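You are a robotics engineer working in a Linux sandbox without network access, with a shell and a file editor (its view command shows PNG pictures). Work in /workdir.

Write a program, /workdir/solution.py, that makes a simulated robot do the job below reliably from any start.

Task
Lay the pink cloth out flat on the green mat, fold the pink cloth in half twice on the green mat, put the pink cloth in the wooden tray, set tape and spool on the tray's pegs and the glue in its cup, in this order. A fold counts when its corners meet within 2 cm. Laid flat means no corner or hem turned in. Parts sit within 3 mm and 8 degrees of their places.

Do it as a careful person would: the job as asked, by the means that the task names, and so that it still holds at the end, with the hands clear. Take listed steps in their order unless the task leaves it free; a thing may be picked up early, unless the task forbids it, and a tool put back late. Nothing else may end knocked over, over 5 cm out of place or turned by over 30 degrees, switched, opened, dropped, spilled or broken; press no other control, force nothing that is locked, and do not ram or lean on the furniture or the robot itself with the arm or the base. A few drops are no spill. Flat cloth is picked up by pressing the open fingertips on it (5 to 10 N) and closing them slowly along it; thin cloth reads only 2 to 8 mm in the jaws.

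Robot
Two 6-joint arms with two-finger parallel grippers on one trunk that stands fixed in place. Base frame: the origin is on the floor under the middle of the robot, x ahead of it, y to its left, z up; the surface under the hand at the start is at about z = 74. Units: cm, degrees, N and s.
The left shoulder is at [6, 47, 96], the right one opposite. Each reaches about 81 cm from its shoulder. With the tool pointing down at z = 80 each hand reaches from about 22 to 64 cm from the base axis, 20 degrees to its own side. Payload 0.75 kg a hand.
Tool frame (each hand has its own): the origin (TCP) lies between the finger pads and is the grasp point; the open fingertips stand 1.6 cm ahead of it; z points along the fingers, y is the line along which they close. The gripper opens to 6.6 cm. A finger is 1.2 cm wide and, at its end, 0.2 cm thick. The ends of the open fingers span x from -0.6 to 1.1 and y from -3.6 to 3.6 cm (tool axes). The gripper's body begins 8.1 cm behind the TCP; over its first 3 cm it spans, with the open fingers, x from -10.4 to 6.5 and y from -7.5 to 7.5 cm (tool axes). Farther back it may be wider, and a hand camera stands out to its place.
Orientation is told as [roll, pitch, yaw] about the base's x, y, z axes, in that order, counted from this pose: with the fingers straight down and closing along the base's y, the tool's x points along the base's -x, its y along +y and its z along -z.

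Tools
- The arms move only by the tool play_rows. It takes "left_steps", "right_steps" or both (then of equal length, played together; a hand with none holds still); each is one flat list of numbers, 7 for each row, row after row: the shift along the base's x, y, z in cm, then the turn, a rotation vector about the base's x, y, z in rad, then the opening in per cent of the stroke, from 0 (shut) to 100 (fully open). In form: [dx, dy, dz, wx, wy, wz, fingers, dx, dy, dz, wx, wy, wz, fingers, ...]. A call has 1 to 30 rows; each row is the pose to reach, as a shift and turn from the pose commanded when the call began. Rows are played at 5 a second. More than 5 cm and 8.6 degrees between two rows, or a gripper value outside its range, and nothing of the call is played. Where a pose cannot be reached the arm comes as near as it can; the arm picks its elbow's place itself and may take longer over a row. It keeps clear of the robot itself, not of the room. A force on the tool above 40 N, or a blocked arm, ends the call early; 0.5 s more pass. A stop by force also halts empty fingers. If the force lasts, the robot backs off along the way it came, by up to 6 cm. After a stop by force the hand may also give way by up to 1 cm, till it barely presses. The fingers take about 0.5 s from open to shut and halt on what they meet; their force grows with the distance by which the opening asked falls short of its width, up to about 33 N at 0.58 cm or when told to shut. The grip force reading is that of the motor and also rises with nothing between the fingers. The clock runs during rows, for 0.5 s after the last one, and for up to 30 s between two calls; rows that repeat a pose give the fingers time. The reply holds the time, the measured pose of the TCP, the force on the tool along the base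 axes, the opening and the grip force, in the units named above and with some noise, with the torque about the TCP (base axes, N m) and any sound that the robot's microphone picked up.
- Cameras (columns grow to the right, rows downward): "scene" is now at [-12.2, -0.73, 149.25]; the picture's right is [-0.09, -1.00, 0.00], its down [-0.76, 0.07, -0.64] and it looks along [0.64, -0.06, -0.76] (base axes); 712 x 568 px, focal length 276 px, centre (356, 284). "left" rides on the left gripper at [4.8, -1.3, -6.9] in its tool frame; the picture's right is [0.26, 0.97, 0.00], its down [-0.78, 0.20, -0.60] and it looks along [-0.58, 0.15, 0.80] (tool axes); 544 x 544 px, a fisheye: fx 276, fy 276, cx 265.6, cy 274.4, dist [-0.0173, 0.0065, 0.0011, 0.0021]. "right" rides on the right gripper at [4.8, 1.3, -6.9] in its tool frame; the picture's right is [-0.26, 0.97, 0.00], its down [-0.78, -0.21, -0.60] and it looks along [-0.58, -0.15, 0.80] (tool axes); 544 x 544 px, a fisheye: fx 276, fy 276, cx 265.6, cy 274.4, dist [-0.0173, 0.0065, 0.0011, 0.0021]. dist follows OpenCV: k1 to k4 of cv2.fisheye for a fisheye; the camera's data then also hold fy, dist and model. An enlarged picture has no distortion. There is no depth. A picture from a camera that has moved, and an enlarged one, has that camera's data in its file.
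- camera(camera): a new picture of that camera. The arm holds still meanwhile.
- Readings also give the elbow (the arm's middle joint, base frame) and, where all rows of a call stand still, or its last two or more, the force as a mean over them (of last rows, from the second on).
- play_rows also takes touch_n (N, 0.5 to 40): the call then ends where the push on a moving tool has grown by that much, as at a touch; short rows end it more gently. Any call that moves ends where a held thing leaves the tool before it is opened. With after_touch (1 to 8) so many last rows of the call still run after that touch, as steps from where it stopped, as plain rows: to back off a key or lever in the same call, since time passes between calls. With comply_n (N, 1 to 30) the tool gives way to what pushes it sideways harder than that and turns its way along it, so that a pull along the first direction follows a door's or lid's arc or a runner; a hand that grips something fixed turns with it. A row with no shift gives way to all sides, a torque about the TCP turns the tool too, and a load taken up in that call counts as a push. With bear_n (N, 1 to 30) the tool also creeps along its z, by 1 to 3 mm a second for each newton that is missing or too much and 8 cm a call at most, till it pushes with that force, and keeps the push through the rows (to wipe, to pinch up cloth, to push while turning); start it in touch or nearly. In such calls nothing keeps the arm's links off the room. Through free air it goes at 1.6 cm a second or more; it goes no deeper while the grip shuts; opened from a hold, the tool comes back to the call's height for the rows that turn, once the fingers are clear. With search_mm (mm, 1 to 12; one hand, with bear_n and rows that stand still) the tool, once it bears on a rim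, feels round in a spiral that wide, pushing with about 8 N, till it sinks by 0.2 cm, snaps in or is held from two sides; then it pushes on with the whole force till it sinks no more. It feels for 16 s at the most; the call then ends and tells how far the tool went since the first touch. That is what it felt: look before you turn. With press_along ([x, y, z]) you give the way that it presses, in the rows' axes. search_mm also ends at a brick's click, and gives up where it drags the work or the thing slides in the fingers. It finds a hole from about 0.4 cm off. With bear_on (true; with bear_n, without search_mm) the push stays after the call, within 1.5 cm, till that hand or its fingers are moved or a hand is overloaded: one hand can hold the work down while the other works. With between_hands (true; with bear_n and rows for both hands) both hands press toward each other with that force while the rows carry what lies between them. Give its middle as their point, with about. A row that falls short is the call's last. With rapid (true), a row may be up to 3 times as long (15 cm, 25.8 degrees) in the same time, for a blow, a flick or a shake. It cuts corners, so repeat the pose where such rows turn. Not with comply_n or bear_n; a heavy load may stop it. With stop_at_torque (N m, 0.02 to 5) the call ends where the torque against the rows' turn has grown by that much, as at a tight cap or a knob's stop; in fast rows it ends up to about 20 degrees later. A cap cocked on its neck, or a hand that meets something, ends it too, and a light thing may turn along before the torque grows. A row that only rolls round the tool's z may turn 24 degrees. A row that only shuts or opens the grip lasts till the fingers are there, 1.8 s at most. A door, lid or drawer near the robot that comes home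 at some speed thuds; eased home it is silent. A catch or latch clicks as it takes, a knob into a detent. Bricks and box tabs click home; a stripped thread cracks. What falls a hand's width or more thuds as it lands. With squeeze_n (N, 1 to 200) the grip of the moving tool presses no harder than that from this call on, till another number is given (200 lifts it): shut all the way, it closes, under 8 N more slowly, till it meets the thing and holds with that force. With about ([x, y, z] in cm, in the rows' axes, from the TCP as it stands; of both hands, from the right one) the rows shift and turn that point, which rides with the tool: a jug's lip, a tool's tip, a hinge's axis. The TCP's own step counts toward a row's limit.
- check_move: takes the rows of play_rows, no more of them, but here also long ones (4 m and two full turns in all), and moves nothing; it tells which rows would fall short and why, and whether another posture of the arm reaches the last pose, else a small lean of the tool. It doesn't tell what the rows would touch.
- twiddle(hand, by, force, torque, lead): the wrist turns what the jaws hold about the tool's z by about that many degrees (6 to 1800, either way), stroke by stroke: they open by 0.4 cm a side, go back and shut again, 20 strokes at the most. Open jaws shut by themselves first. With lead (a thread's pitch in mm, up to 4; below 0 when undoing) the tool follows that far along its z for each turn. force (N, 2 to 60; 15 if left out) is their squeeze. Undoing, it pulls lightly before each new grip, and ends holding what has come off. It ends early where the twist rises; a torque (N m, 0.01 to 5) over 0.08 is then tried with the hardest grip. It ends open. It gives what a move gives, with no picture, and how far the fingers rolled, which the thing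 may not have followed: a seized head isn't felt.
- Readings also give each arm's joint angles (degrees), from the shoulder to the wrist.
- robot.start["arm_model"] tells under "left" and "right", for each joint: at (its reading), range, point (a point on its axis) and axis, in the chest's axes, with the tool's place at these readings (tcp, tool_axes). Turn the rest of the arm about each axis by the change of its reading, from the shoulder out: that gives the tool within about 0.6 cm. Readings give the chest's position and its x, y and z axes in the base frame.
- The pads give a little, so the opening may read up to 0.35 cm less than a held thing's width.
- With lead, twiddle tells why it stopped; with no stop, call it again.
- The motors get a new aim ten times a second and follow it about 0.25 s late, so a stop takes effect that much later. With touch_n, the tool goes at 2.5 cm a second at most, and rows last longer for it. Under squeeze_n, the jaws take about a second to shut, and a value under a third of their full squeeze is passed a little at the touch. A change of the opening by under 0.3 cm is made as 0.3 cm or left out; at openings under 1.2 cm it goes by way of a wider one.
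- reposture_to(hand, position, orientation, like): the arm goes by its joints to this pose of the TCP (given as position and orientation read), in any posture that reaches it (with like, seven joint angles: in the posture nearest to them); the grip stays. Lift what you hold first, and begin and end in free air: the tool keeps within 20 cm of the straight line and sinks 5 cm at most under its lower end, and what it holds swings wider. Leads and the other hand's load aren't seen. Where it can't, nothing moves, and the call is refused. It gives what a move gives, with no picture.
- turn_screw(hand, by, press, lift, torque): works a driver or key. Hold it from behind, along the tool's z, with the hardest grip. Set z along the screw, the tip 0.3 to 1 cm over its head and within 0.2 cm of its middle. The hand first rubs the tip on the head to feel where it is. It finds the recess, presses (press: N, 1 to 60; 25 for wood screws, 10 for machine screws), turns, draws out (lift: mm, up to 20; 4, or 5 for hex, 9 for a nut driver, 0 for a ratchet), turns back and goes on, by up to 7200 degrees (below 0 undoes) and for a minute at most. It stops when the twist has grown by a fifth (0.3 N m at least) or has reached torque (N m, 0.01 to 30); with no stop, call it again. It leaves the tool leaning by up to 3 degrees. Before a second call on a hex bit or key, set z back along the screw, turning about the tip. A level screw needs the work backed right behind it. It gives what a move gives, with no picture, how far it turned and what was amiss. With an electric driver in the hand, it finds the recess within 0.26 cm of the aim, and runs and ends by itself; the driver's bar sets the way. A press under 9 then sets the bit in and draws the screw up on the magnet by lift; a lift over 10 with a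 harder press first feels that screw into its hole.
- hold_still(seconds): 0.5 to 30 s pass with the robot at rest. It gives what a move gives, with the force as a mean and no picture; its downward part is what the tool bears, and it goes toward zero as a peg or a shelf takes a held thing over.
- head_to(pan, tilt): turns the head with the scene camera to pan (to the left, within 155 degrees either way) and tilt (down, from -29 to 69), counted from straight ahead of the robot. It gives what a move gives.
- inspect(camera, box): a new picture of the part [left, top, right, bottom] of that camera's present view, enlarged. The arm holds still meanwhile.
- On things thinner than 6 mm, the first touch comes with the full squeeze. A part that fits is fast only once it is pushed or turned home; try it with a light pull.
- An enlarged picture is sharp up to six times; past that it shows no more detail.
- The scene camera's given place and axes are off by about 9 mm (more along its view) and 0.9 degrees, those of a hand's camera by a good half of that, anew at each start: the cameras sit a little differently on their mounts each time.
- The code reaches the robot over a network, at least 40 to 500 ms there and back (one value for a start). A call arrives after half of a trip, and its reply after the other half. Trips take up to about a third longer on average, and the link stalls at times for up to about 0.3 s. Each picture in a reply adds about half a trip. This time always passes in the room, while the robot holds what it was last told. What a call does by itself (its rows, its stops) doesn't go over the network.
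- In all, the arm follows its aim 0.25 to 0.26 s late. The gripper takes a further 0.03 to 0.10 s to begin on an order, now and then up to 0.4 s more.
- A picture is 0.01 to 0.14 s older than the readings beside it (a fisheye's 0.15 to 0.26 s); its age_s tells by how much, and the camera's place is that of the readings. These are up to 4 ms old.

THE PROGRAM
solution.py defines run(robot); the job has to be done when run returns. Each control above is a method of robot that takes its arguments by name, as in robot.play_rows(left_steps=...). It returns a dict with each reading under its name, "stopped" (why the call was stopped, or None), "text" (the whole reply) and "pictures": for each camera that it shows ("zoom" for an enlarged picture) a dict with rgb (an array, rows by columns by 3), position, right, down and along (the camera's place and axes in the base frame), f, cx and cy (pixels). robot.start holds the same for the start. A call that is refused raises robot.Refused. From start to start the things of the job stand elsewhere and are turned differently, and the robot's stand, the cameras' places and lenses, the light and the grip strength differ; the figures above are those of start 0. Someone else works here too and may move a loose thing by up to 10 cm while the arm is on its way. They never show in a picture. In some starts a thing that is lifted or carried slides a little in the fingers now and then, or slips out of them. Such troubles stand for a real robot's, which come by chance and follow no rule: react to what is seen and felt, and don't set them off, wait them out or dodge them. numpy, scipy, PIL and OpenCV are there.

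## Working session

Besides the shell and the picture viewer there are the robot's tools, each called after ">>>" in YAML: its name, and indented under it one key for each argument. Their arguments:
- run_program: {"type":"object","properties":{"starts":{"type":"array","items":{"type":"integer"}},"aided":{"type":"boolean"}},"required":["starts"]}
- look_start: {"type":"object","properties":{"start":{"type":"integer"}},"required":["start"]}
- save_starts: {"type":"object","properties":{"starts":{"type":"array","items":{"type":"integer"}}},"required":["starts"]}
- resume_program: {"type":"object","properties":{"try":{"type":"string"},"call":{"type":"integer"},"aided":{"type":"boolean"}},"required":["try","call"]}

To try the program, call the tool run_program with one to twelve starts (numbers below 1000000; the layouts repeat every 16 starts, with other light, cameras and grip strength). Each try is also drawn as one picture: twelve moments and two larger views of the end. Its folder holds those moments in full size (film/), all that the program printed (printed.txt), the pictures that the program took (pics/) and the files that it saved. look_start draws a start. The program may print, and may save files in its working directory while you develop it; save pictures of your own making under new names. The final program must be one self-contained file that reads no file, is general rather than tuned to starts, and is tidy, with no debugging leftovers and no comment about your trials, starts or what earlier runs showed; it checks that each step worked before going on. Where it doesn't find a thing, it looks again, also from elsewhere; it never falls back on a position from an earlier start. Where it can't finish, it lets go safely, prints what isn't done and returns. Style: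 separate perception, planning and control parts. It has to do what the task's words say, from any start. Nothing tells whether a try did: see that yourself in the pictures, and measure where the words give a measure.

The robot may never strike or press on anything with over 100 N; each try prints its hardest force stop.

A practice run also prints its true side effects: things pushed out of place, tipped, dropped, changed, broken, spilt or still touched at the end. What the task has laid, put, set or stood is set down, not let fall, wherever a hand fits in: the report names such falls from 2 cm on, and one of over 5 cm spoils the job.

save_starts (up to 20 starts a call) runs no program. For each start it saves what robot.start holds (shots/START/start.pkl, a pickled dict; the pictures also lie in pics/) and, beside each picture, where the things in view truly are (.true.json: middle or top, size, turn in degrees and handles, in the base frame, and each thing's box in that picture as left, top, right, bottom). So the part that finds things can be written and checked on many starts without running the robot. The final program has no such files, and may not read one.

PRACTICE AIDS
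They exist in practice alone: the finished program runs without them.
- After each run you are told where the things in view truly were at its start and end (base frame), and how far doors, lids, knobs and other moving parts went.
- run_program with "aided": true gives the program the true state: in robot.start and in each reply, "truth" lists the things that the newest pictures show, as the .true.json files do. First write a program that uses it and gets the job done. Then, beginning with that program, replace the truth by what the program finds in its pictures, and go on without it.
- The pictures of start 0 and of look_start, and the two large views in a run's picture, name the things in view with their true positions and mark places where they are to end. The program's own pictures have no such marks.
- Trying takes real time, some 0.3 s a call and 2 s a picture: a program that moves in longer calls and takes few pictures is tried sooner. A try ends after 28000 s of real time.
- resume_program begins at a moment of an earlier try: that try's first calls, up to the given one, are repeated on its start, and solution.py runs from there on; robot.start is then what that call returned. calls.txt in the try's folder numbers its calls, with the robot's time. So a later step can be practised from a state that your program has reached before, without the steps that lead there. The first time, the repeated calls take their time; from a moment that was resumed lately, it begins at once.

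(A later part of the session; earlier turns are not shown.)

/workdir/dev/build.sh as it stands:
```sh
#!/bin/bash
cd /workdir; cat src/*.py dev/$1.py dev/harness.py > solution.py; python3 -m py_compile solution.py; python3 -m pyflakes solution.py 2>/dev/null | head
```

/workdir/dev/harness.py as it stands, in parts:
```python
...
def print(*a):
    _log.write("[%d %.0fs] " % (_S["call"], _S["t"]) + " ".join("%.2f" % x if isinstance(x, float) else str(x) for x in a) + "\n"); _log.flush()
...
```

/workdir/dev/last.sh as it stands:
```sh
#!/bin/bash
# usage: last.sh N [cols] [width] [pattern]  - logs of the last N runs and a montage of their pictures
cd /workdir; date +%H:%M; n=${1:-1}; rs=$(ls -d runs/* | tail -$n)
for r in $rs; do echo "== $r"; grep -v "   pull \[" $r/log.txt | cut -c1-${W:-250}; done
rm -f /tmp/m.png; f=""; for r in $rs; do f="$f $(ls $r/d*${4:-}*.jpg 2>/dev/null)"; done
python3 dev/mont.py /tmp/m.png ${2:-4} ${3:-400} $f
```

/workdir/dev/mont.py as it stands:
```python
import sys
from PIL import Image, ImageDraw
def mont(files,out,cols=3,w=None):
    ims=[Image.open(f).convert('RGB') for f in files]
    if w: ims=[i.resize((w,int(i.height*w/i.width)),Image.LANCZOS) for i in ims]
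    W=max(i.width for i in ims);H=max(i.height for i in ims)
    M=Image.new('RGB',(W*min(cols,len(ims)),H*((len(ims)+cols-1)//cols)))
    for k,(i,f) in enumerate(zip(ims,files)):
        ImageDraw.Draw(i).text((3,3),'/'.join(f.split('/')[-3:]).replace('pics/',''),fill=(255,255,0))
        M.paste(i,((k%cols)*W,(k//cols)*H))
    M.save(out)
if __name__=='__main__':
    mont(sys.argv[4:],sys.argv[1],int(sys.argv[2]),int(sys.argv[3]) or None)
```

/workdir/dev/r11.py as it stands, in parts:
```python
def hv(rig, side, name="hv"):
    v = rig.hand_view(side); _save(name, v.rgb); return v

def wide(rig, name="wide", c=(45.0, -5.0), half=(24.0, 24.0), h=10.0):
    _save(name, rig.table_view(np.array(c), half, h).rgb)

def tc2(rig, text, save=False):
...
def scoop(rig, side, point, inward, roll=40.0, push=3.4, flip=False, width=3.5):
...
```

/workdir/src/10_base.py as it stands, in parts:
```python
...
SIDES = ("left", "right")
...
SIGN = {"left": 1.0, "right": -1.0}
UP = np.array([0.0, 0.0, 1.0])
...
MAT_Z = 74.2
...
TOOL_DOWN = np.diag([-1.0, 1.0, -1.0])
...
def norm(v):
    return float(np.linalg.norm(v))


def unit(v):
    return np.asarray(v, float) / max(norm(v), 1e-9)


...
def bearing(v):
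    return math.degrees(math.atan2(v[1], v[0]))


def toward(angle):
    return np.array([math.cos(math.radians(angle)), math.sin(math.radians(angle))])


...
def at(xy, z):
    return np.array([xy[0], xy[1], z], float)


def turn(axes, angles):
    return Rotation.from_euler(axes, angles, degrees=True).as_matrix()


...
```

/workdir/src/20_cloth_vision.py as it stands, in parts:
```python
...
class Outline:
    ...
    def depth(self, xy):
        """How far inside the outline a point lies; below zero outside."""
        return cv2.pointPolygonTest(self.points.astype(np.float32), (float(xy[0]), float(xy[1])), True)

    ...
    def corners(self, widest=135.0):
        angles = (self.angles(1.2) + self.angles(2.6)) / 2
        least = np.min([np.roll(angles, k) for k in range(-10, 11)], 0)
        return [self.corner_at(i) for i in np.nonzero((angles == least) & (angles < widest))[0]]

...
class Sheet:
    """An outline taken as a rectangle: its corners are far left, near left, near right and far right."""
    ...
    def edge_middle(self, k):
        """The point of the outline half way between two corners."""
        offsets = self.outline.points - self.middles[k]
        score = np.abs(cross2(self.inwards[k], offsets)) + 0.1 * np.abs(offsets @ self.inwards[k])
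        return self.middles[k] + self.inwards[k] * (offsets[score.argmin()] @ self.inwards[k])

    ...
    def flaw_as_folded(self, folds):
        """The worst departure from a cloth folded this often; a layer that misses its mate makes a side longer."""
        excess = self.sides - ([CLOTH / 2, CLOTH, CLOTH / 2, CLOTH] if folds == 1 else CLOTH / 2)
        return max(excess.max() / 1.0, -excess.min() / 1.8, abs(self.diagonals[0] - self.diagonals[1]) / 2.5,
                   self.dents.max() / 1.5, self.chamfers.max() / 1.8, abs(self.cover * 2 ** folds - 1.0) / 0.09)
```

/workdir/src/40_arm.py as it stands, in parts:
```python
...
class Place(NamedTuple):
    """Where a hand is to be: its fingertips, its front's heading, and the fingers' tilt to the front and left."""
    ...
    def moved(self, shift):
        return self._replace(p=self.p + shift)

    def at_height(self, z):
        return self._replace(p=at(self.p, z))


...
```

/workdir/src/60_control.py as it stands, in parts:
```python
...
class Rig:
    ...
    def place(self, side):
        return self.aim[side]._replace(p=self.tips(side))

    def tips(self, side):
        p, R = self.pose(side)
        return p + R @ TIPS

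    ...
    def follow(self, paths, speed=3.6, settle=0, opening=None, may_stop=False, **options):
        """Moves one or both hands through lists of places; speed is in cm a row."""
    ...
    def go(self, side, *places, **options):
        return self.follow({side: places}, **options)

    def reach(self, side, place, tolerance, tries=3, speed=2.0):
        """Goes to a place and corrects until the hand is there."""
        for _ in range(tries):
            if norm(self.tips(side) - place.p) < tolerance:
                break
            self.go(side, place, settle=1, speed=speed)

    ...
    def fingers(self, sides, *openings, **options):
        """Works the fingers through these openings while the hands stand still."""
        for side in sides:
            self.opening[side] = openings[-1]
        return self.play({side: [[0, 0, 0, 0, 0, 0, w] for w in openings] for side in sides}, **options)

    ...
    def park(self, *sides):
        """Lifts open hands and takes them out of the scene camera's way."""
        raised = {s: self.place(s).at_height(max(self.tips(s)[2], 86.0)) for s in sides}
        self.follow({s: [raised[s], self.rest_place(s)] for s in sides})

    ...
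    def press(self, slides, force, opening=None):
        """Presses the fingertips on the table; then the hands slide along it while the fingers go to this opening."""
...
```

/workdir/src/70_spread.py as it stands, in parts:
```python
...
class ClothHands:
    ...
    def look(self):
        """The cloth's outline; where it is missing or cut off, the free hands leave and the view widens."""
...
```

```bash
cd /workdir && cp dev/r11.py dev/r12.py && cat >> dev/r12.py <<'EOF'


def side_place(side, point, inward, lean, width, height, phase=0.0):
    """lower fingertip at point/height, fingers pointing inward and down, turned by phase about their axis"""
    heading = bearing(inward) + SIGN[side] * 90.0
    R = turn("ZYX", [heading, 0.0, -SIGN[side] * lean]) @ TOOL_DOWN
    return Place(at(point, MAT_Z + height) + R[:, 1] * np.sign(R[2, 1]) * width / 2, heading, 0.0, -SIGN[side] * lean)

def rolled(side, p, heading, lean, phase):
    R = turn("ZYX", [heading, 0.0, -SIGN[side] * lean]) @ TOOL_DOWN
    R = R @ turn("z", -SIGN[side] * phase)
    h, t, r = Rotation.from_matrix(R @ TOOL_DOWN).as_euler("ZYX", degrees=True)
    return Place(p, h, -t, r)

def ruck(w, sh, side="left", a=1.3, b=2.2, push=3.5, ahead=3.5, lean=45.0, width=3.0, depth=2.3, stop=2.5, force=2.0, enter=True):
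    rig = w.rig; c = sh.corners[1 if side == "left" else 2]; n = sh.inwards[0 if side == "left" else 2]; u = toward(bearing(n) + SIGN[side] * 90.0)
    P = lambda along, inside, h: side_place(side, c + along * u + inside * n, n, lean, width, h)
    rig.go(side, P(a, b, 9.0), P(a, b, 0.9), opening=width, settle=1); rig.reach(side, P(a, b, 0.9), 0.3, tries=1)
    rig.press({side: push * u}, force); print("pushed", rig.tips(side) - P(a + push, b, 0).p)
    rig.go(side, rig.place(side).moved(1.5 * UP), P(a + push, -2.5, 2.0), P(a + push + ahead, -2.5, 1.5), P(a + push + ahead, -1.5, 0.35), speed=1.5, settle=1)
    rig.reach(side, P(a + push + ahead, -1.5, 0.35), 0.2, tries=1)
    tc2(rig, "rucked"); hv(rig, side); wide(rig, "w", c + 5 * u + 4 * n, (11.0, 11.0), 5.0)
    if not enter: return
    rig.go(side, P(a + push + ahead, depth, 0.35), speed=1.0, settle=1); hv(rig, side); wide(rig, "w", c + 5 * u + 4 * n, (11.0, 11.0), 5.0)
    rig.go(side, P(push + stop, depth, 0.35), speed=1.0, settle=1); tc2(rig, "slid"); hv(rig, side)
    rig.fingers([side], 0.0); tc2(rig, "shut"); wide(rig, "w", c + 5 * u + 4 * n, (11.0, 11.0), 5.0)

def e1(w, **k):
    rig = w.rig; sh = Sheet(w.look(), rig.mat); tc2(rig, "start")
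    n = sh.inwards[2]; u = unit(sh.corners[3] - sh.corners[2]); M = sh.corners[2] + 2.8 * u; M = M - sh.outline.depth(M) * n
    scoop(rig, "right", M, n, roll=30.0, push=3.8); tc2(rig, "scooped"); hv(rig, "right")
    sh2 = Sheet(w.look(), rig.mat); sh.corners[1] = sh2.corners[1]
    ruck(w, sh, **k)
    rig.follow({s: [rig.place(s).moved(5 * UP)] for s in SIDES}, speed=1.5, settle=1, may_stop=True); tc2(rig, "lift"); hv(rig, "left"); wide(rig, "w", (36, -3), (14, 14), 8)
EOF
dev/build.sh r12; printf 'e1(w)\n' > dev/queue
```

```text
(no output)
```

>>> resume_program:
  try: "081_start7"
  call: 104
  aided: true

```text
start 7: the program ran to its end; ended at 254 s after 31 calls; force stops 0; side effects: kit cloth is still touched; picture: runs/088_start7/film.png
truly, at the start (base frame, cm): pink cloth middle [47.5, 32.1, 76.5], its own corners [[36.7, 33.5, 74.3], [43.6, 27.7, 74.1], [43.6, 23.8, 74.6], [50.9, 37.3, 74.1]], 20% lying open; green mat top [49.0, -10.0, 74.2], turned -90.0 degrees; wooden tray top [56.0, -47.0, 74.5], turned -90.0 degrees; narrow green tape roll middle [29.9, -39.7, 74.8], turned -175.0 degrees; copper wire spool middle [30.6, -46.9, 76.0], turned 172.0 degrees; small white glue bottle middle [30.0, -54.9, 78.7], turned -167.0 degrees; wooden tray middle [51.5, -47.0, 75.7], turned -90.0 degrees
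truly, at the end (base frame, cm): pink cloth middle [45.8, -4.2, 76.2], its own corners [[30.5, 3.9, 79.2], [32.4, 3.1, 81.2], [63.2, 2.9, 74.9], [62.2, 1.7, 75.4]], 43% lying open; wooden tray top [56.0, -47.0, 74.5], turned -90.0 degrees; narrow green tape roll middle [29.9, -39.7, 74.8], turned -175.0 degrees; copper wire spool middle [30.6, -46.9, 76.0], turned 172.0 degrees; small white glue bottle middle [30.0, -54.9, 78.7], turned -167.0 degrees; wooden tray middle [51.5, -47.0, 75.7], turned -90.0 degrees
```

```bash
cd /workdir && dev/last.sh 1 4 400
```

```text
01:00
== runs/088_start7
[1 217s] e1(w)
[2 217s]   look d001_scene.jpg cover 0.49 [[29.6, 4.6, 74.3], [29.9, 5.0, 74.3], [64.5, 2.9, 74.7], [63.5, 1.8, 75.4]] 0.49
[3 217s]   TC start L [ 1.   1.1 -0.7] R [0.3 0.4 0. ] A-B [34.25 -2.45  0.75] gap 34.9 at [64.15  4.79  0.4 ] [array([32.2, 43.1, 28.3]), array([ 32.5, -43.4,  28.4])] [0.0, 0.0]
[6 228s]     pressed [('right', array([31.87, -6.22, 75.46]), [-3.2, -2.9, 3.6])]
[7 229s] scooped [0.52 4.22 1.35] 0.21
[8 229s]   TC scooped L [ 1.   1.2 -0.6] R [0.3 0.4 0. ] A-B [34.15 -2.8   0.8 ] gap 34.9 at [64.15  4.79  0.5 ] [array([32.2, 43.1, 28.5]), array([31.9, -6.1,  1.3])] [0.0, 0.21]
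[10 229s]   look d003_scene.jpg cover 0.43 [[29.7, 4.9, 74.3], [30.0, 5.3, 74.3], [64.5, 2.9, 74.9], [63.5, 1.7, 75.4]] 0.46
[13 240s]     pressed [('left', array([33.61,  3.11, 75.6 ]), [-5.7, 4.2, 6.6])]
[13 240s] pushed [-0.12 -0.32  0.34]
[16 244s]   TC rucked L [ 1.   1.2 -0.5] R [0.2 0.5 0. ] A-B [31.2  -2.85  0.85] gap 31.9 at [64.15  4.79  0.6 ] [array([37. ,  6.9,  1.2]), array([32. , -6. ,  1.2])] [2.99, 0.21]
[23 249s]   TC slid L [ 1.   1.2 -0.5] R [3.5 0.4 0.8] A-B [32.15 -1.3   0.45] gap 34.4 at [64.15  4.79  0.6 ] [array([34.7,  3.3,  1.2]), array([32. , -6. ,  1.2])] [2.99, 0.21]
[26 251s]   TC shut L [ 1.   1.2 -0.5] R [ 2.4 -0.1  1.9] A-B [32.6  -1.25 -0.3 ] gap 34.3 at [64.15  4.79  0.6 ] [array([34.4,  3.3,  1.1]), array([32. , -6. ,  1.2])] [0.18, 0.21]
[29 253s]   TC lift L [ 1.   1.2 -0.5] R [ 1.9 -0.9  2. ] A-B [31.25 -1.25 -5.05] gap 33.0 at [62.85  4.79  0.6 ] [array([34.2,  3. ,  5.9]), array([31.8, -6. ,  6.1])] [0.18, 0.21]
[31 253s] real time 116
```

View /tmp/m.png

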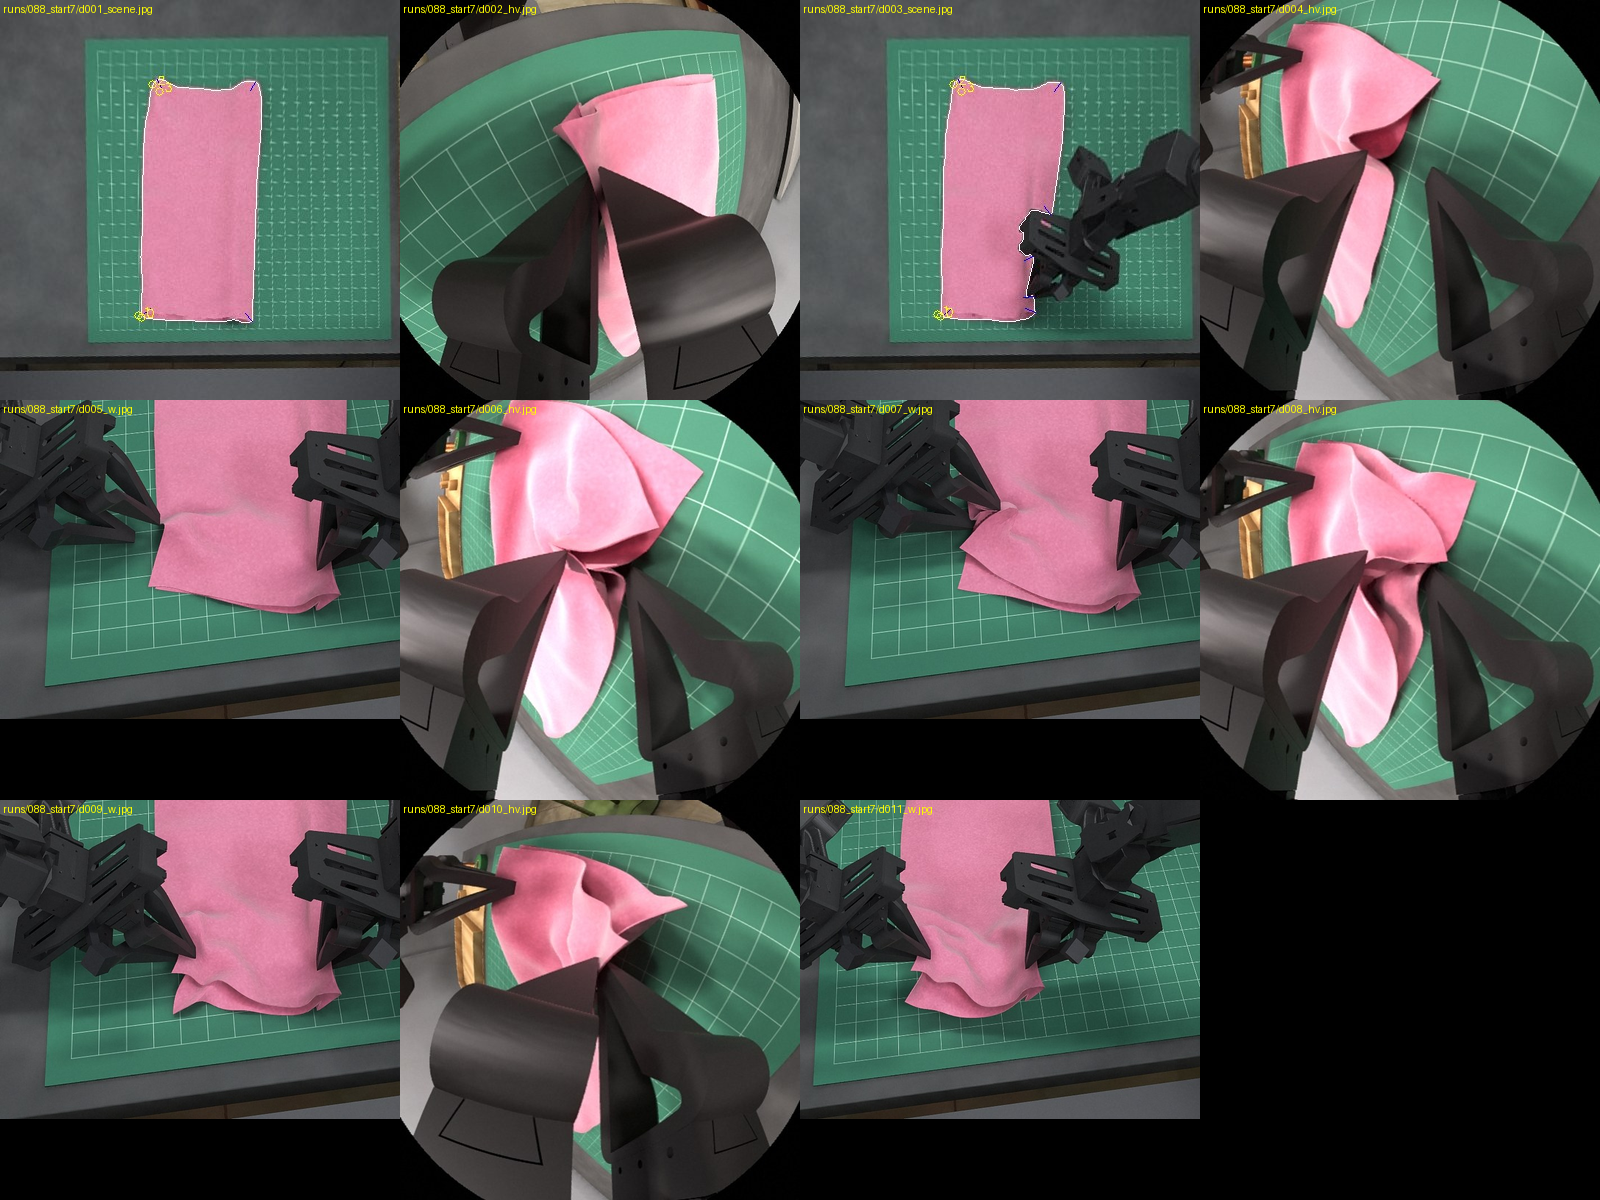

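```bash
cd /workdir && cat >> dev/r12.py <<'EOF'

def ruck2(w, a=1.0, b=1.8, push=2.2, ahead=3.0, lean=45.0, width=6.0, depth=2.3, slide=0.0, force=2.0, h=0.35, lift=True):
    rig = w.rig; sh = Sheet(w.look(), rig.mat); tc2(rig, "start")
    c = dict(zip(SIDES, sh.corners[1:3])); n = dict(zip(SIDES, sh.inwards[[0, 2]])); u = {s: toward(bearing(n[s]) + SIGN[s] * 90.0) for s in SIDES}
    def P(*pts, width=width): return {s: [side_place(s, c[s] + x * u[s] + y * n[s], n[s], lean, width, z) for x, y, z in pts] for s in SIDES}
    rig.follow(P((a, b, 9.0), (a, b, 0.9)), opening=width, settle=1); rig.follow(P((a, b, 0.7)), settle=1, speed=1.0)
    rig.press({s: push * u[s] for s in SIDES}, force); print("pushed", [rig.tips(s) - P((a + push, b, 0))[s][0].p for s in SIDES])
    X = a + push + ahead
    rig.follow(P((a + push, b - 0.5, 1.5), (a + push, -2.5, 1.5), (X, -2.5, 1.2), (X, -1.5, h)), speed=1.5, settle=1)
    rig.follow(P((X, -1.2, h)), speed=1.0, settle=1); print("before", [rig.tips(s) - P((X, -1.2, h))[s][0].p for s in SIDES])
    mid = (c["left"] + c["right"]) / 2 + [5, 0]; half = (9.0, norm(c["left"] - c["right"]) / 2 + 5)
    tc2(rig, "rucked"); hv(rig, "left"); hv(rig, "right"); wide(rig, "w", mid, half, 5.0)
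    rig.follow(P((X, depth, h)), speed=1.0, settle=1); hv(rig, "left"); hv(rig, "right"); tc2(rig, "in")
    if slide: X -= slide; rig.follow(P((X, depth, h)), speed=1.0, settle=1); tc2(rig, "slid")
    for wd in (4.0, 2.0): rig.follow(P((X, depth, h + 0.4), width=wd), opening=wd, speed=0.7)
    if rig.fingers(SIDES, 0.0): rig.fingers(SIDES, 0.0)
    tc2(rig, "shut")
    if lift:
        rig.follow({s: [rig.place(s).moved(at(-0.7 * n[s], 5.0))] for s in SIDES}, speed=1.5, settle=1, may_stop=True); tc2(rig, "lift"); hv(rig, "left"); hv(rig, "right"); wide(rig, "w", mid, half, 8.0)
EOF
dev/build.sh r12; printf 'ruck2(w)\nruck2(w,push=1.5,ahead=3.2,a=0.8,b=1.5)\n' > dev/queue
```

```text
(no output)
```

>>> resume_program:
  try: "081_start7"
  call: 104
  aided: true

```text
start 7: the program ran to its end; ended at 234 s after 13 calls; force stops 1, the hardest at 40 N; side effects: kit cloth is still touched; picture: runs/089_start7/film.png
truly, at the start (base frame, cm): pink cloth middle [47.5, 32.1, 76.5], its own corners [[36.7, 33.5, 74.3], [43.6, 27.7, 74.1], [43.6, 23.8, 74.6], [50.9, 37.3, 74.1]], 20% lying open; green mat top [49.0, -10.0, 74.2], turned -90.0 degrees; wooden tray top [56.0, -47.0, 74.5], turned -90.0 degrees; narrow green tape roll middle [29.9, -39.7, 74.8], turned -175.0 degrees; copper wire spool middle [30.6, -46.9, 76.0], turned 172.0 degrees; small white glue bottle middle [30.0, -54.9, 78.7], turned -167.0 degrees; wooden tray middle [51.5, -47.0, 75.7], turned -90.0 degrees
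truly, at the end (base frame, cm): pink cloth middle [46.9, -4.2, 74.6], its own corners [[31.4, 4.6, 74.3], [31.9, 4.9, 74.3], [64.5, 2.9, 74.7], [63.5, 1.8, 75.4]], 48% lying open; green mat top [49.0, -10.0, 74.2], turned -90.0 degrees; narrow green tape roll middle [29.9, -39.7, 74.8], turned -175.0 degrees; copper wire spool middle [30.6, -46.9, 76.0], turned 172.0 degrees; small white glue bottle middle [30.0, -54.9, 78.7], turned -167.0 degrees; wooden tray middle [51.5, -47.0, 75.7], turned -90.0 degrees
EXC e Trouble(stopped)
<run_path>.Trouble: stopped in row 5 (right hand): the force on the tool passed its limit at 40 N (the readings are from after the stop); the commanded pose is now the measured one
```

>>> resume_program:
  try: "081_start7"
  call: 104
  aided: true

```text
start 7: the program ran to its end; ended at 234 s after 13 calls; force stops 1, the hardest at 40 N; side effects: kit cloth is still touched; picture: runs/090_start7/film.png
truly, at the start (base frame, cm): pink cloth middle [47.5, 32.1, 76.5], its own corners [[36.7, 33.5, 74.3], [43.6, 27.7, 74.1], [43.6, 23.8, 74.6], [50.9, 37.3, 74.1]], 20% lying open; green mat top [49.0, -10.0, 74.2], turned -90.0 degrees; wooden tray top [56.0, -47.0, 74.5], turned -90.0 degrees; narrow green tape roll middle [29.9, -39.7, 74.8], turned -175.0 degrees; copper wire spool middle [30.6, -46.9, 76.0], turned 172.0 degrees; small white glue bottle middle [30.0, -54.9, 78.7], turned -167.0 degrees; wooden tray middle [51.5, -47.0, 75.7], turned -90.0 degrees
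truly, at the end (base frame, cm): pink cloth middle [46.7, -4.2, 74.5], its own corners [[30.3, 4.5, 74.3], [30.7, 4.7, 74.3], [64.5, 2.9, 74.7], [63.5, 1.8, 75.4]], 49% lying open; green mat top [49.0, -10.0, 74.2], turned -90.0 degrees; narrow green tape roll middle [29.9, -39.7, 74.8], turned -175.0 degrees; copper wire spool middle [30.6, -46.9, 76.0], turned 172.0 degrees; small white glue bottle middle [30.0, -54.9, 78.7], turned -167.0 degrees; wooden tray middle [51.5, -47.0, 75.7], turned -90.0 degrees
EXC e Trouble(stopped)
<run_path>.Trouble: stopped in row 4 (right hand): the force on the tool passed its limit at 40 N (the readings are from after the stop); the commanded pose is now the measured one
```

```bash
cd /workdir && dev/last.sh 2 4 400 '_[hw]'
```

```text
01:03
== runs/089_start7
[1 217s] ruck2(w)
[2 217s]   look d001_scene.jpg cover 0.49 [[29.6, 4.6, 74.3], [29.9, 5.0, 74.3], [64.5, 2.9, 74.7], [63.5, 1.8, 75.4]] 0.49
[3 217s]   TC start L [ 1.   1.1 -0.7] R [0.3 0.4 0. ] A-B [34.25 -2.45  0.75] gap 34.9 at [64.15  4.79  0.4 ] [array([32.2, 43.1, 28.3]), array([ 32.5, -43.4,  28.4])] [0.0, 0.0]
[6 228s]     pressed [('left', array([31.62,  2.29, 76.67]), [-5.8, 4.2, 4.8]), ('right', array([31.93, -6.11, 76.76]), [-5.2, -1.9, 5.8])]
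[6 228s] pushed [array([-0.29, -0.21,  0.34]), array([-0.07,  0.24,  0.44])]
[8 231s] before [array([-0.49, -0.22, -0.07]), array([ 0.44, -0.22, -0.09])]
[9 231s]   TC rucked L [ 1.   1.1 -0.7] R [0.1 0.3 0. ] A-B [32.65 -2.7   0.75] gap 33.3 at [64.15  4.79  0.4 ] [array([34.5,  5.2,  2.3]), array([35.3, -9.7,  2.3])] [5.98, 5.95]
[13 234s]    STOP stopped in row 5 (right hand): the force on the tool passed its limit at 40 N (the readings are from after the stop); the commanded pose is now the measured one
[13 234s] Traceback (most recent call last):
  File "solution.py", line 2093, in run
    try: _run(_Robot(robot))
         ~~~~^^^^^^^^^^^^^^^
  File "solution.py", line 1860, in run
    rig = _restore(robot, "049"); w = Spreader(rig); print(q[0]); eval(q[0])
                                                                  ~~~~^^^^^^
  File "<string>", line 1, in <module>
  File "solution.py", line 1998, in ruck2
    rig.follow(P((X, depth, h)), speed=1.0, settle=1); hv(rig, "left"); hv(rig, "right"); tc2(rig, "in")
    ~~~~~~~~~~^^^^^^^^^^^^^^^^^^^^^^^^^^^^^^^^^^^^^^^
  File "solution.py", line 1097, in follow
    raise Trouble(stopped)
<run_path>.Trouble: stopped in row 5 (right hand): the force on the tool passed its limit at 40 N (the readings are from after the stop); the commanded pose is now the measured one

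[13 234s] real time 32
== runs/090_start7
[1 217s] ruck2(w,push=1.5,ahead=3.2,a=0.8,b=1.5)
[2 217s]   look d001_scene.jpg cover 0.49 [[29.6, 4.6, 74.3], [29.9, 5.0, 74.3], [64.5, 2.9, 74.7], [63.5, 1.8, 75.4]] 0.49
[3 217s]   TC start L [ 1.   1.1 -0.7] R [0.3 0.4 0. ] A-B [34.25 -2.45  0.75] gap 34.9 at [64.15  4.79  0.4 ] [array([32.2, 43.1, 28.3]), array([ 32.5, -43.4,  28.4])] [0.0, 0.0]
[6 228s]     pressed [('left', array([30.95,  2.76, 76.65]), [-4.8, 4.4, 5.6]), ('right', array([30.99, -6.42, 76.76]), [-4.4, -3.1, 6.6])]
[6 228s] pushed [array([-0.06, -0.06,  0.33]), array([-0.1 ,  0.18,  0.44])]
[8 231s] before [array([-0.39, -0.21, -0.17]), array([-0.16,  0.36,  0.06])]
[9 231s]   TC rucked L [ 1.   1.1 -0.7] R [0.1 0.4 0. ] A-B [33.55 -2.45  0.75] gap 34.1 at [64.15  4.79  0.4 ] [array([33.9,  5.2,  2.2]), array([34. , -9.1,  2.4])] [5.98, 5.95]
[13 234s]    STOP stopped in row 4 (right hand): the force on the tool passed its limit at 40 N (the readings are from after the stop); the commanded pose is now the measured one
[13 234s] Traceback (most recent call last):
  File "solution.py", line 2093, in run
    try: _run(_Robot(robot))
         ~~~~^^^^^^^^^^^^^^^
  File "solution.py", line 1860, in run
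    rig = _restore(robot, "049"); w = Spreader(rig); print(q[0]); eval(q[0])
                                                                  ~~~~^^^^^^
  File "<string>", line 1, in <module>
  File "solution.py", line 1998, in ruck2
    rig.follow(P((X, depth, h)), speed=1.0, settle=1); hv(rig, "left"); hv(rig, "right"); tc2(rig, "in")
    ~~~~~~~~~~^^^^^^^^^^^^^^^^^^^^^^^^^^^^^^^^^^^^^^^
  File "solution.py", line 1097, in follow
    raise Trouble(stopped)
<run_path>.Trouble: stopped in row 4 (right hand): the force on the tool passed its limit at 40 N (the readings are from after the stop); the commanded pose is now the measured one

[13 234s] real time 33
```

View /tmp/m.png

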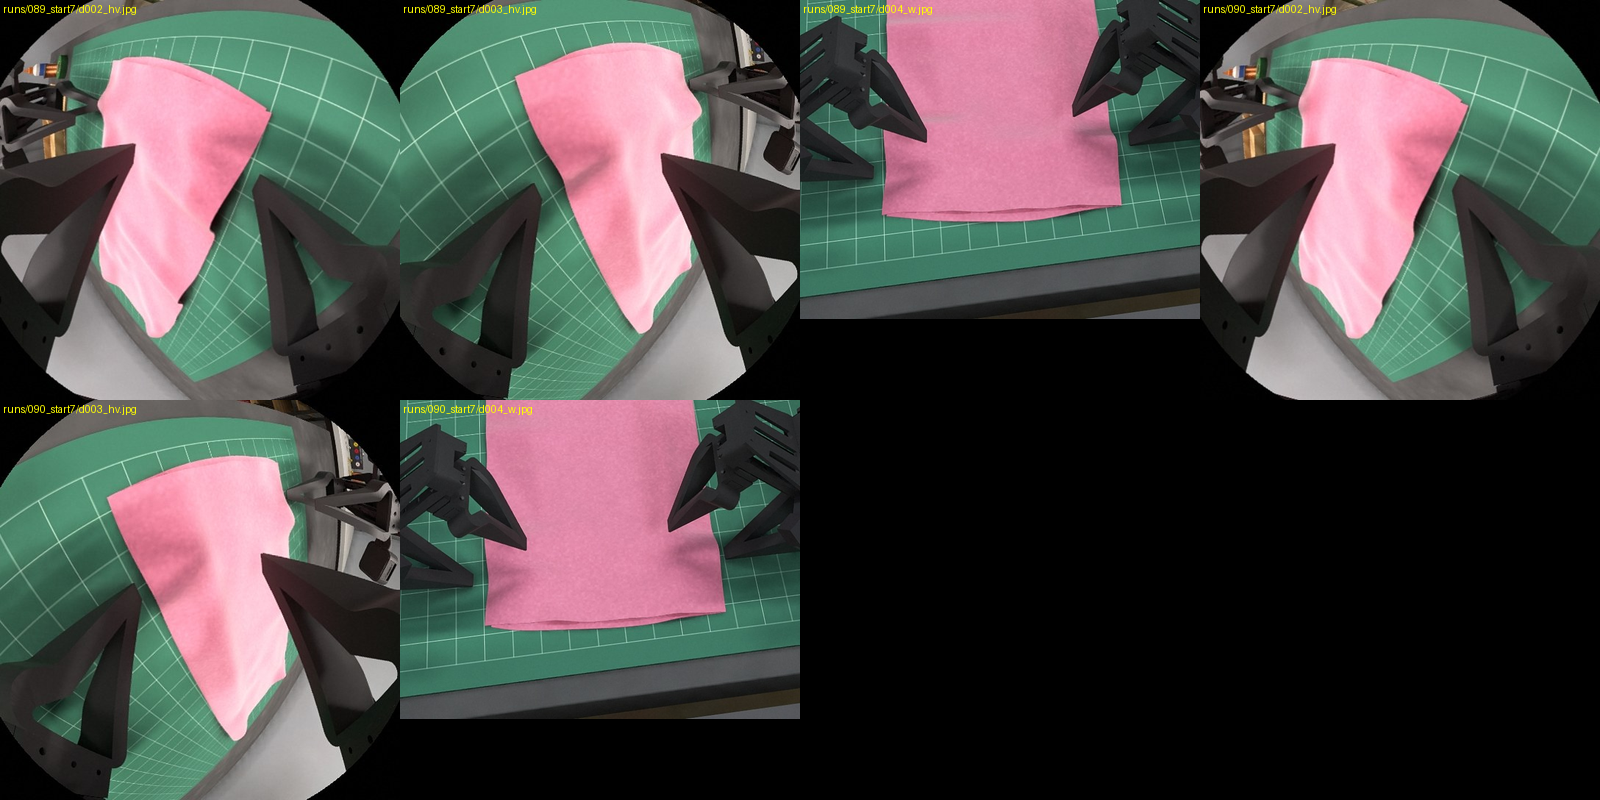

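```bash
cd /workdir && printf 'ruck2(w,push=3.5,ahead=2.8,h=0.7,width=5.5)\nruck2(w,push=4.5,ahead=2.5,a=0.8,b=1.2,h=0.7,width=5.5)\n' > dev/queue
```

```text
(no output)
```

>>> resume_program:
  try: "081_start7"
  call: 104
  aided: true

```text
start 7: the program ran to its end; ended at 242 s after 25 calls; force stops 0; side effects: kit cloth is still touched; picture: runs/091_start7/film.png
truly, at the start (base frame, cm): pink cloth middle [47.5, 32.1, 76.5], its own corners [[36.7, 33.5, 74.3], [43.6, 27.7, 74.1], [43.6, 23.8, 74.6], [50.9, 37.3, 74.1]], 20% lying open; green mat top [49.0, -10.0, 74.2], turned -90.0 degrees; wooden tray top [56.0, -47.0, 74.5], turned -90.0 degrees; narrow green tape roll middle [29.9, -39.7, 74.8], turned -175.0 degrees; copper wire spool middle [30.6, -46.9, 76.0], turned 172.0 degrees; small white glue bottle middle [30.0, -54.9, 78.7], turned -167.0 degrees; wooden tray middle [51.5, -47.0, 75.7], turned -90.0 degrees
truly, at the end (base frame, cm): pink cloth middle [46.1, -4.1, 76.0], its own corners [[28.1, 2.3, 74.3], [33.7, 4.1, 78.0], [63.7, 2.9, 74.8], [62.7, 1.8, 75.4]], 45% lying open; green mat top [49.0, -10.0, 74.2], turned -90.0 degrees; wooden tray top [56.0, -47.0, 74.5], turned -90.0 degrees; narrow green tape roll middle [29.9, -39.7, 74.8], turned -175.0 degrees; copper wire spool middle [30.6, -46.9, 76.0], turned 172.0 degrees; small white glue bottle middle [30.0, -54.9, 78.7], turned -167.0 degrees; wooden tray middle [51.5, -47.0, 75.7], turned -90.0 degrees
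```

>>> resume_program:
  try: "081_start7"
  call: 104
  aided: true

```text
start 7: the program ran to its end; ended at 242 s after 25 calls; force stops 0; side effects: none; picture: runs/092_start7/film.png
truly, at the start (base frame, cm): pink cloth middle [47.5, 32.1, 76.5], its own corners [[36.7, 33.5, 74.3], [43.6, 27.7, 74.1], [43.6, 23.8, 74.6], [50.9, 37.3, 74.1]], 20% lying open; green mat top [49.0, -10.0, 74.2], turned -90.0 degrees; wooden tray top [56.0, -47.0, 74.5], turned -90.0 degrees; narrow green tape roll middle [29.9, -39.7, 74.8], turned -175.0 degrees; copper wire spool middle [30.6, -46.9, 76.0], turned 172.0 degrees; small white glue bottle middle [30.0, -54.9, 78.7], turned -167.0 degrees; wooden tray middle [51.5, -47.0, 75.7], turned -90.0 degrees
truly, at the end (base frame, cm): pink cloth middle [46.7, -4.2, 74.5], its own corners [[29.8, 4.2, 74.3], [30.0, 4.7, 74.3], [64.5, 2.9, 74.7], [63.5, 1.8, 75.4]], 49% lying open; green mat top [49.0, -10.0, 74.2], turned -90.0 degrees; wooden tray top [56.0, -47.0, 74.5], turned -90.0 degrees; narrow green tape roll middle [29.9, -39.7, 74.8], turned -175.0 degrees; copper wire spool middle [30.6, -46.9, 76.0], turned 172.0 degrees; small white glue bottle middle [30.0, -54.9, 78.7], turned -167.0 degrees; wooden tray middle [51.5, -47.0, 75.7], turned -90.0 degrees
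```

```bash
cd /workdir && dev/last.sh 2 4 400 '_[hw]'
```

```text
01:07
== runs/091_start7
[1 217s] ruck2(w,push=3.5,ahead=2.8,h=0.7,width=5.5)
[2 217s]   look d001_scene.jpg cover 0.49 [[29.6, 4.6, 74.3], [29.9, 5.0, 74.3], [64.5, 2.9, 74.7], [63.5, 1.8, 75.4]] 0.49
[3 217s]   TC start L [ 1.   1.1 -0.7] R [0.3 0.4 0. ] A-B [34.25 -2.45  0.75] gap 34.9 at [64.15  4.79  0.4 ] [array([32.2, 43.1, 28.3]), array([ 32.5, -43.4,  28.4])] [0.0, 0.0]
[6 228s]     pressed [('left', array([33.07,  2.5 , 76.49]), [-5.2, 4.5, 5.9]), ('right', array([33.12, -6.39, 76.59]), [-5.1, -2.9, 6.4])]
[6 228s] pushed [array([-0.14, -0.14,  0.35]), array([-0.17,  0.19,  0.45])]
[8 231s] before [array([-0.12,  0.08, -0.15]), array([-0.22,  0.1 , -0.03])]
[9 231s]   TC rucked L [ 1.   1.1 -0.7] R [0.1 0.3 0. ] A-B [31.85 -2.7   0.75] gap 32.5 at [64.15  4.79  0.4 ] [array([36. ,  5.6,  2.4]), array([35.7, -9.6,  2.5])] [5.51, 5.51]
[16 234s]   TC in L [ 1.   1.1 -0.6] R [ 0.6 -0.4  0.1] A-B [31.2  -2.55  0.75] gap 32.1 at [64.15  4.79  0.5 ] [array([36.3,  2.2,  2.7]), array([36.3, -6.4,  2.2])] [5.51, 5.51]
[20 239s]   TC shut L [ 1.   1.2 -0.5] R [ 1.7 -1.1  0.1] A-B [31.25 -2.45  0.8 ] gap 32.7 at [64.15  4.79  0.6 ] [array([35.9,  3.4,  1.5]), array([35.9, -7.5,  1.8])] [0.18, 0.18]
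[22 241s]   TC lift L [ 1.1  1.1 -0.6] R [5.5 1.8 3.7] A-B [32.3  -0.85 -1.05] gap 35.6 at [63.45  4.79  0.5 ] [array([35.8,  4. ,  6.3]), array([35.8, -8.1,  6.7])] [0.18, 0.18]
[25 241s] real time 68
== runs/092_start7
[1 217s] ruck2(w,push=4.5,ahead=2.5,a=0.8,b=1.2,h=0.7,width=5.5)
[2 217s]   look d001_scene.jpg cover 0.49 [[29.6, 4.6, 74.3], [29.9, 5.0, 74.3], [64.5, 2.9, 74.7], [63.5, 1.8, 75.4]] 0.49
[3 217s]   TC start L [ 1.   1.1 -0.7] R [0.3 0.4 0. ] A-B [34.25 -2.45  0.75] gap 34.9 at [64.15  4.79  0.4 ] [array([32.2, 43.1, 28.3]), array([ 32.5, -43.4,  28.4])] [0.0, 0.0]
[6 228s]     pressed [('left', array([33.83,  3.14, 76.47]), [-5.3, 4.6, 5.9]), ('right', array([33.88, -7.13, 76.58]), [-5.2, -2.7, 6.5])]
[6 228s] pushed [array([-0.19, -0.08,  0.33]), array([-0.17,  0.09,  0.43])]
[8 231s] before [array([-0.11,  0.04, -0.08]), array([-0.09,  0.26,  0.1 ])]
[9 231s]   TC rucked L [ 1.   1.1 -0.7] R [0.2 0.5 0. ] A-B [34.   -2.    0.75] gap 34.6 at [64.15  4.79  0.4 ] [array([36.5,  5.6,  2.5]), array([36.4, -9.5,  2.6])] [5.51, 5.51]
[16 234s]   TC in L [ 1.   1.1 -0.7] R [0.2 0.5 0. ] A-B [34.   -2.    0.75] gap 34.6 at [64.15  4.79  0.4 ] [array([36.8,  2.3,  2.6]), array([36.9, -6.5,  2.2])] [5.51, 5.51]
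[20 239s]   TC shut L [ 1.   1.1 -0.7] R [0.2 0.5 0. ] A-B [34.1  -2.1   0.75] gap 34.7 at [64.15  4.79  0.4 ] [array([36.7,  3.4,  1.6]), array([36.3, -7.5,  1.7])] [0.0, 0.0]
[22 241s]   TC lift L [ 1.   1.1 -0.7] R [0.2 0.5 0. ] A-B [34.1  -2.1   0.75] gap 34.7 at [64.15  4.79  0.4 ] [array([36.5,  3.9,  6.6]), array([36.3, -8.2,  6.7])] [0.0, 0.0]
[25 241s] real time 57
```

View /tmp/m.png

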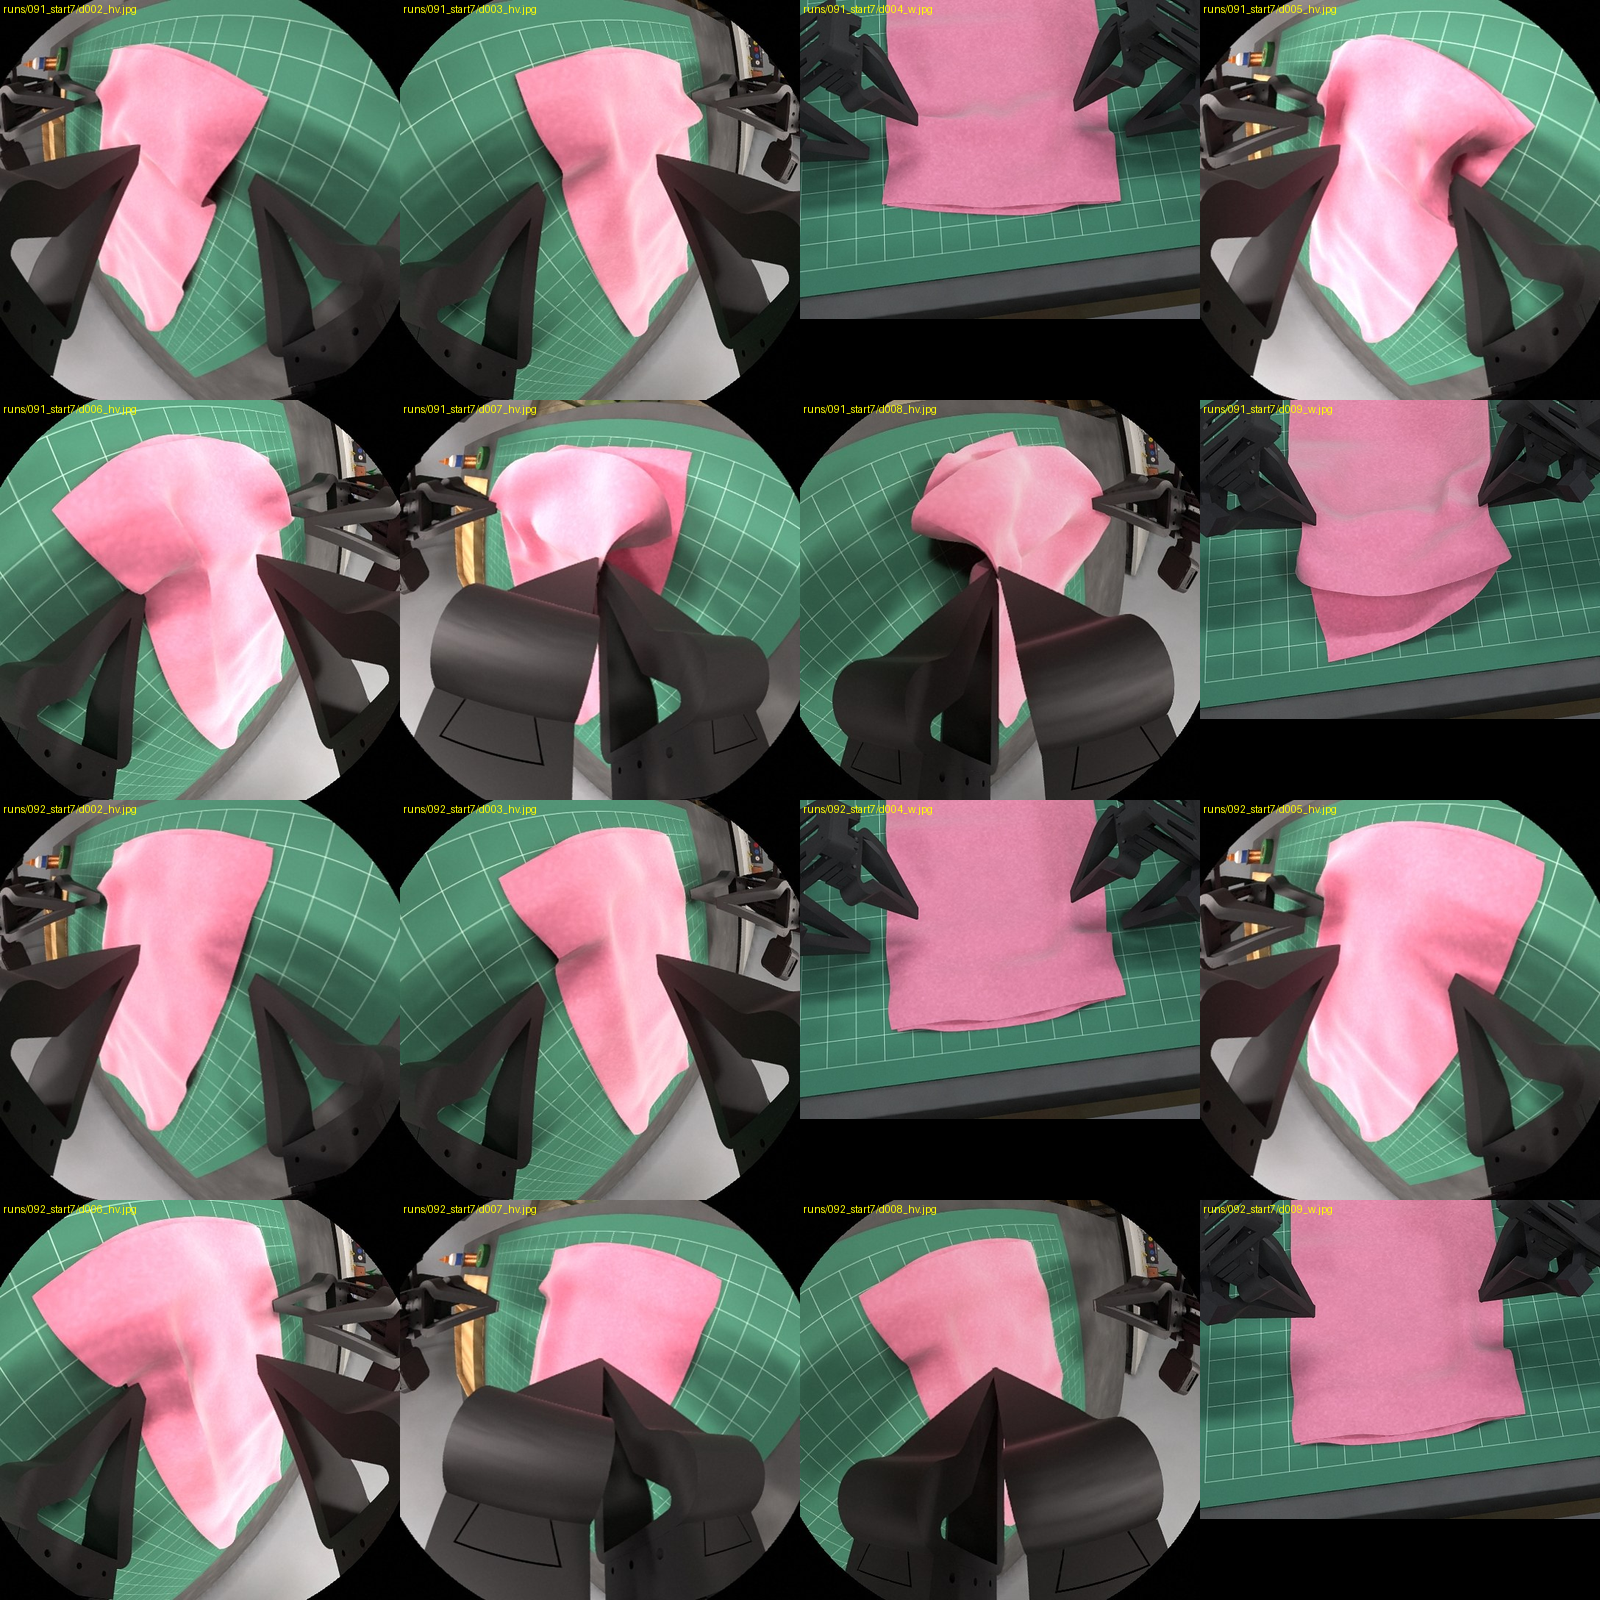

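```bash
cd /workdir && cat >> dev/r12.py <<'EOF'

def tent(w, h=6.0, pull=1.5, lean=45.0, depth=2.3, width=5.0, low=0.45, push=3.8, roll=30.0, press=False):
    rig = w.rig; sh = Sheet(w.look(), rig.mat); n = sh.inwards[2]; u = unit(sh.corners[3] - sh.corners[2]); tc2(rig, "start")
    M = sh.edge_middle(2)
    scoop(rig, "right", M, n, roll=roll, push=push); tc2(rig, "scooped")
    rig.go("right", rig.place("right").at_height(MAT_Z + h).moved(at(-pull * n, 0)), speed=1.5, settle=2); tc2(rig, "tent", True)
    now = Sheet(w.look(), rig.mat); N = now.edge_middle(0); print("N", N, "M", M, "corners", now.corners)
    P = lambda inside, z, width=width: side_place("left", N - inside * n, -n, lean, width, z)
    rig.go("left", P(-2.5, 8.0), P(-2.0, 1.5), P(-1.5, low), opening=width, settle=2); rig.reach("left", P(-1.5, low), 0.2, tries=1); hv(rig, "left")
    if press: rig.press({"left": -(1.5 + depth) * n}, 1.0)
    else: rig.go("left", P(depth, low), speed=1.0, settle=1)
    hv(rig, "left"); tc2(rig, "in")
    rig.go("left", P(depth, low + 0.5, 2.5), opening=2.5, speed=0.8)
    if rig.fingers(["left"], 0.0): rig.fingers(["left"], 0.0)
    tc2(rig, "shut"); hv(rig, "left"); wide(rig, "w", (N + M) / 2, (14.0, 14.0), 6.0)
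    return sh

def bar(w, stretch=1.0, way=-1.0, x=45.0, drag=0.5, phase=0.0, low=1.5, lean=45.0, H=17.0, y=-3.0, **k):
    sh = tent(w, **k); rig = w.rig
    span = norm((rig.tips("left") - rig.tips("right"))[:2]); print("span", span); span = sh.sides[[1, 3]].mean() - 4.4 + stretch
    back = way * toward(rig.mat.yaw); side = toward(rig.mat.yaw + 90.0); end = np.array([x, y]) - 8.75 * back
    def P(m, z, ph=0.0): return {s: [rolled(s, at(m + SIGN[s] * side * span / 2, MAT_Z + z), rig.mat.yaw, lean, ph)] for s in SIDES}
    here = (rig.tips("left") + rig.tips("right"))[:2] / 2
    rig.follow(P(here, 9.0), speed=2.0); rig.follow(P(here, H + 3.5), speed=2.5, settle=3); tc2(rig, "hang"); wide(rig, "w", here, (14.0, 14.0), 20.0)
    rig.follow(P(end + (H + drag) * back, H + 2.5), speed=2.0, settle=4); tc2(rig, "start"); hv(rig, "left")
    for a in (0.0, 0.35, 0.7, 1.05, 1.37):
        rig.follow(P(end + (H + drag - (H + 0.5) * math.sin(a)) * back, 1.0 + (H - 0.5) * math.cos(a), phase * a / 1.37), speed=2.0, settle=1); tc2(rig, "a %.2f" % a)
        if a == 0.7: wide(rig, "w", (x, y), (14.0, 14.0), 10.0)
    rig.follow(P(end, low, phase), speed=2.0, settle=1); tc2(rig, "end"); hv(rig, "left")
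    rig.fingers(SIDES, 1.5)
    rig.follow({s: [rig.place(s).moved(at(SIGN[s] * d * side, z)) for d, z in ((3.5, 1.5), (6.0, 6.0))] for s in SIDES}, speed=1.2)
    rig.park(*SIDES); tc2(rig, "free"); wide(rig, "w", (x, y), (14.0, 14.0), 2.0); Sheet(w.look(), rig.mat).flaw_as_folded(2)
EOF
dev/build.sh r12; printf 'bar(w)\n' > dev/queue
```

```text
(no output)
```

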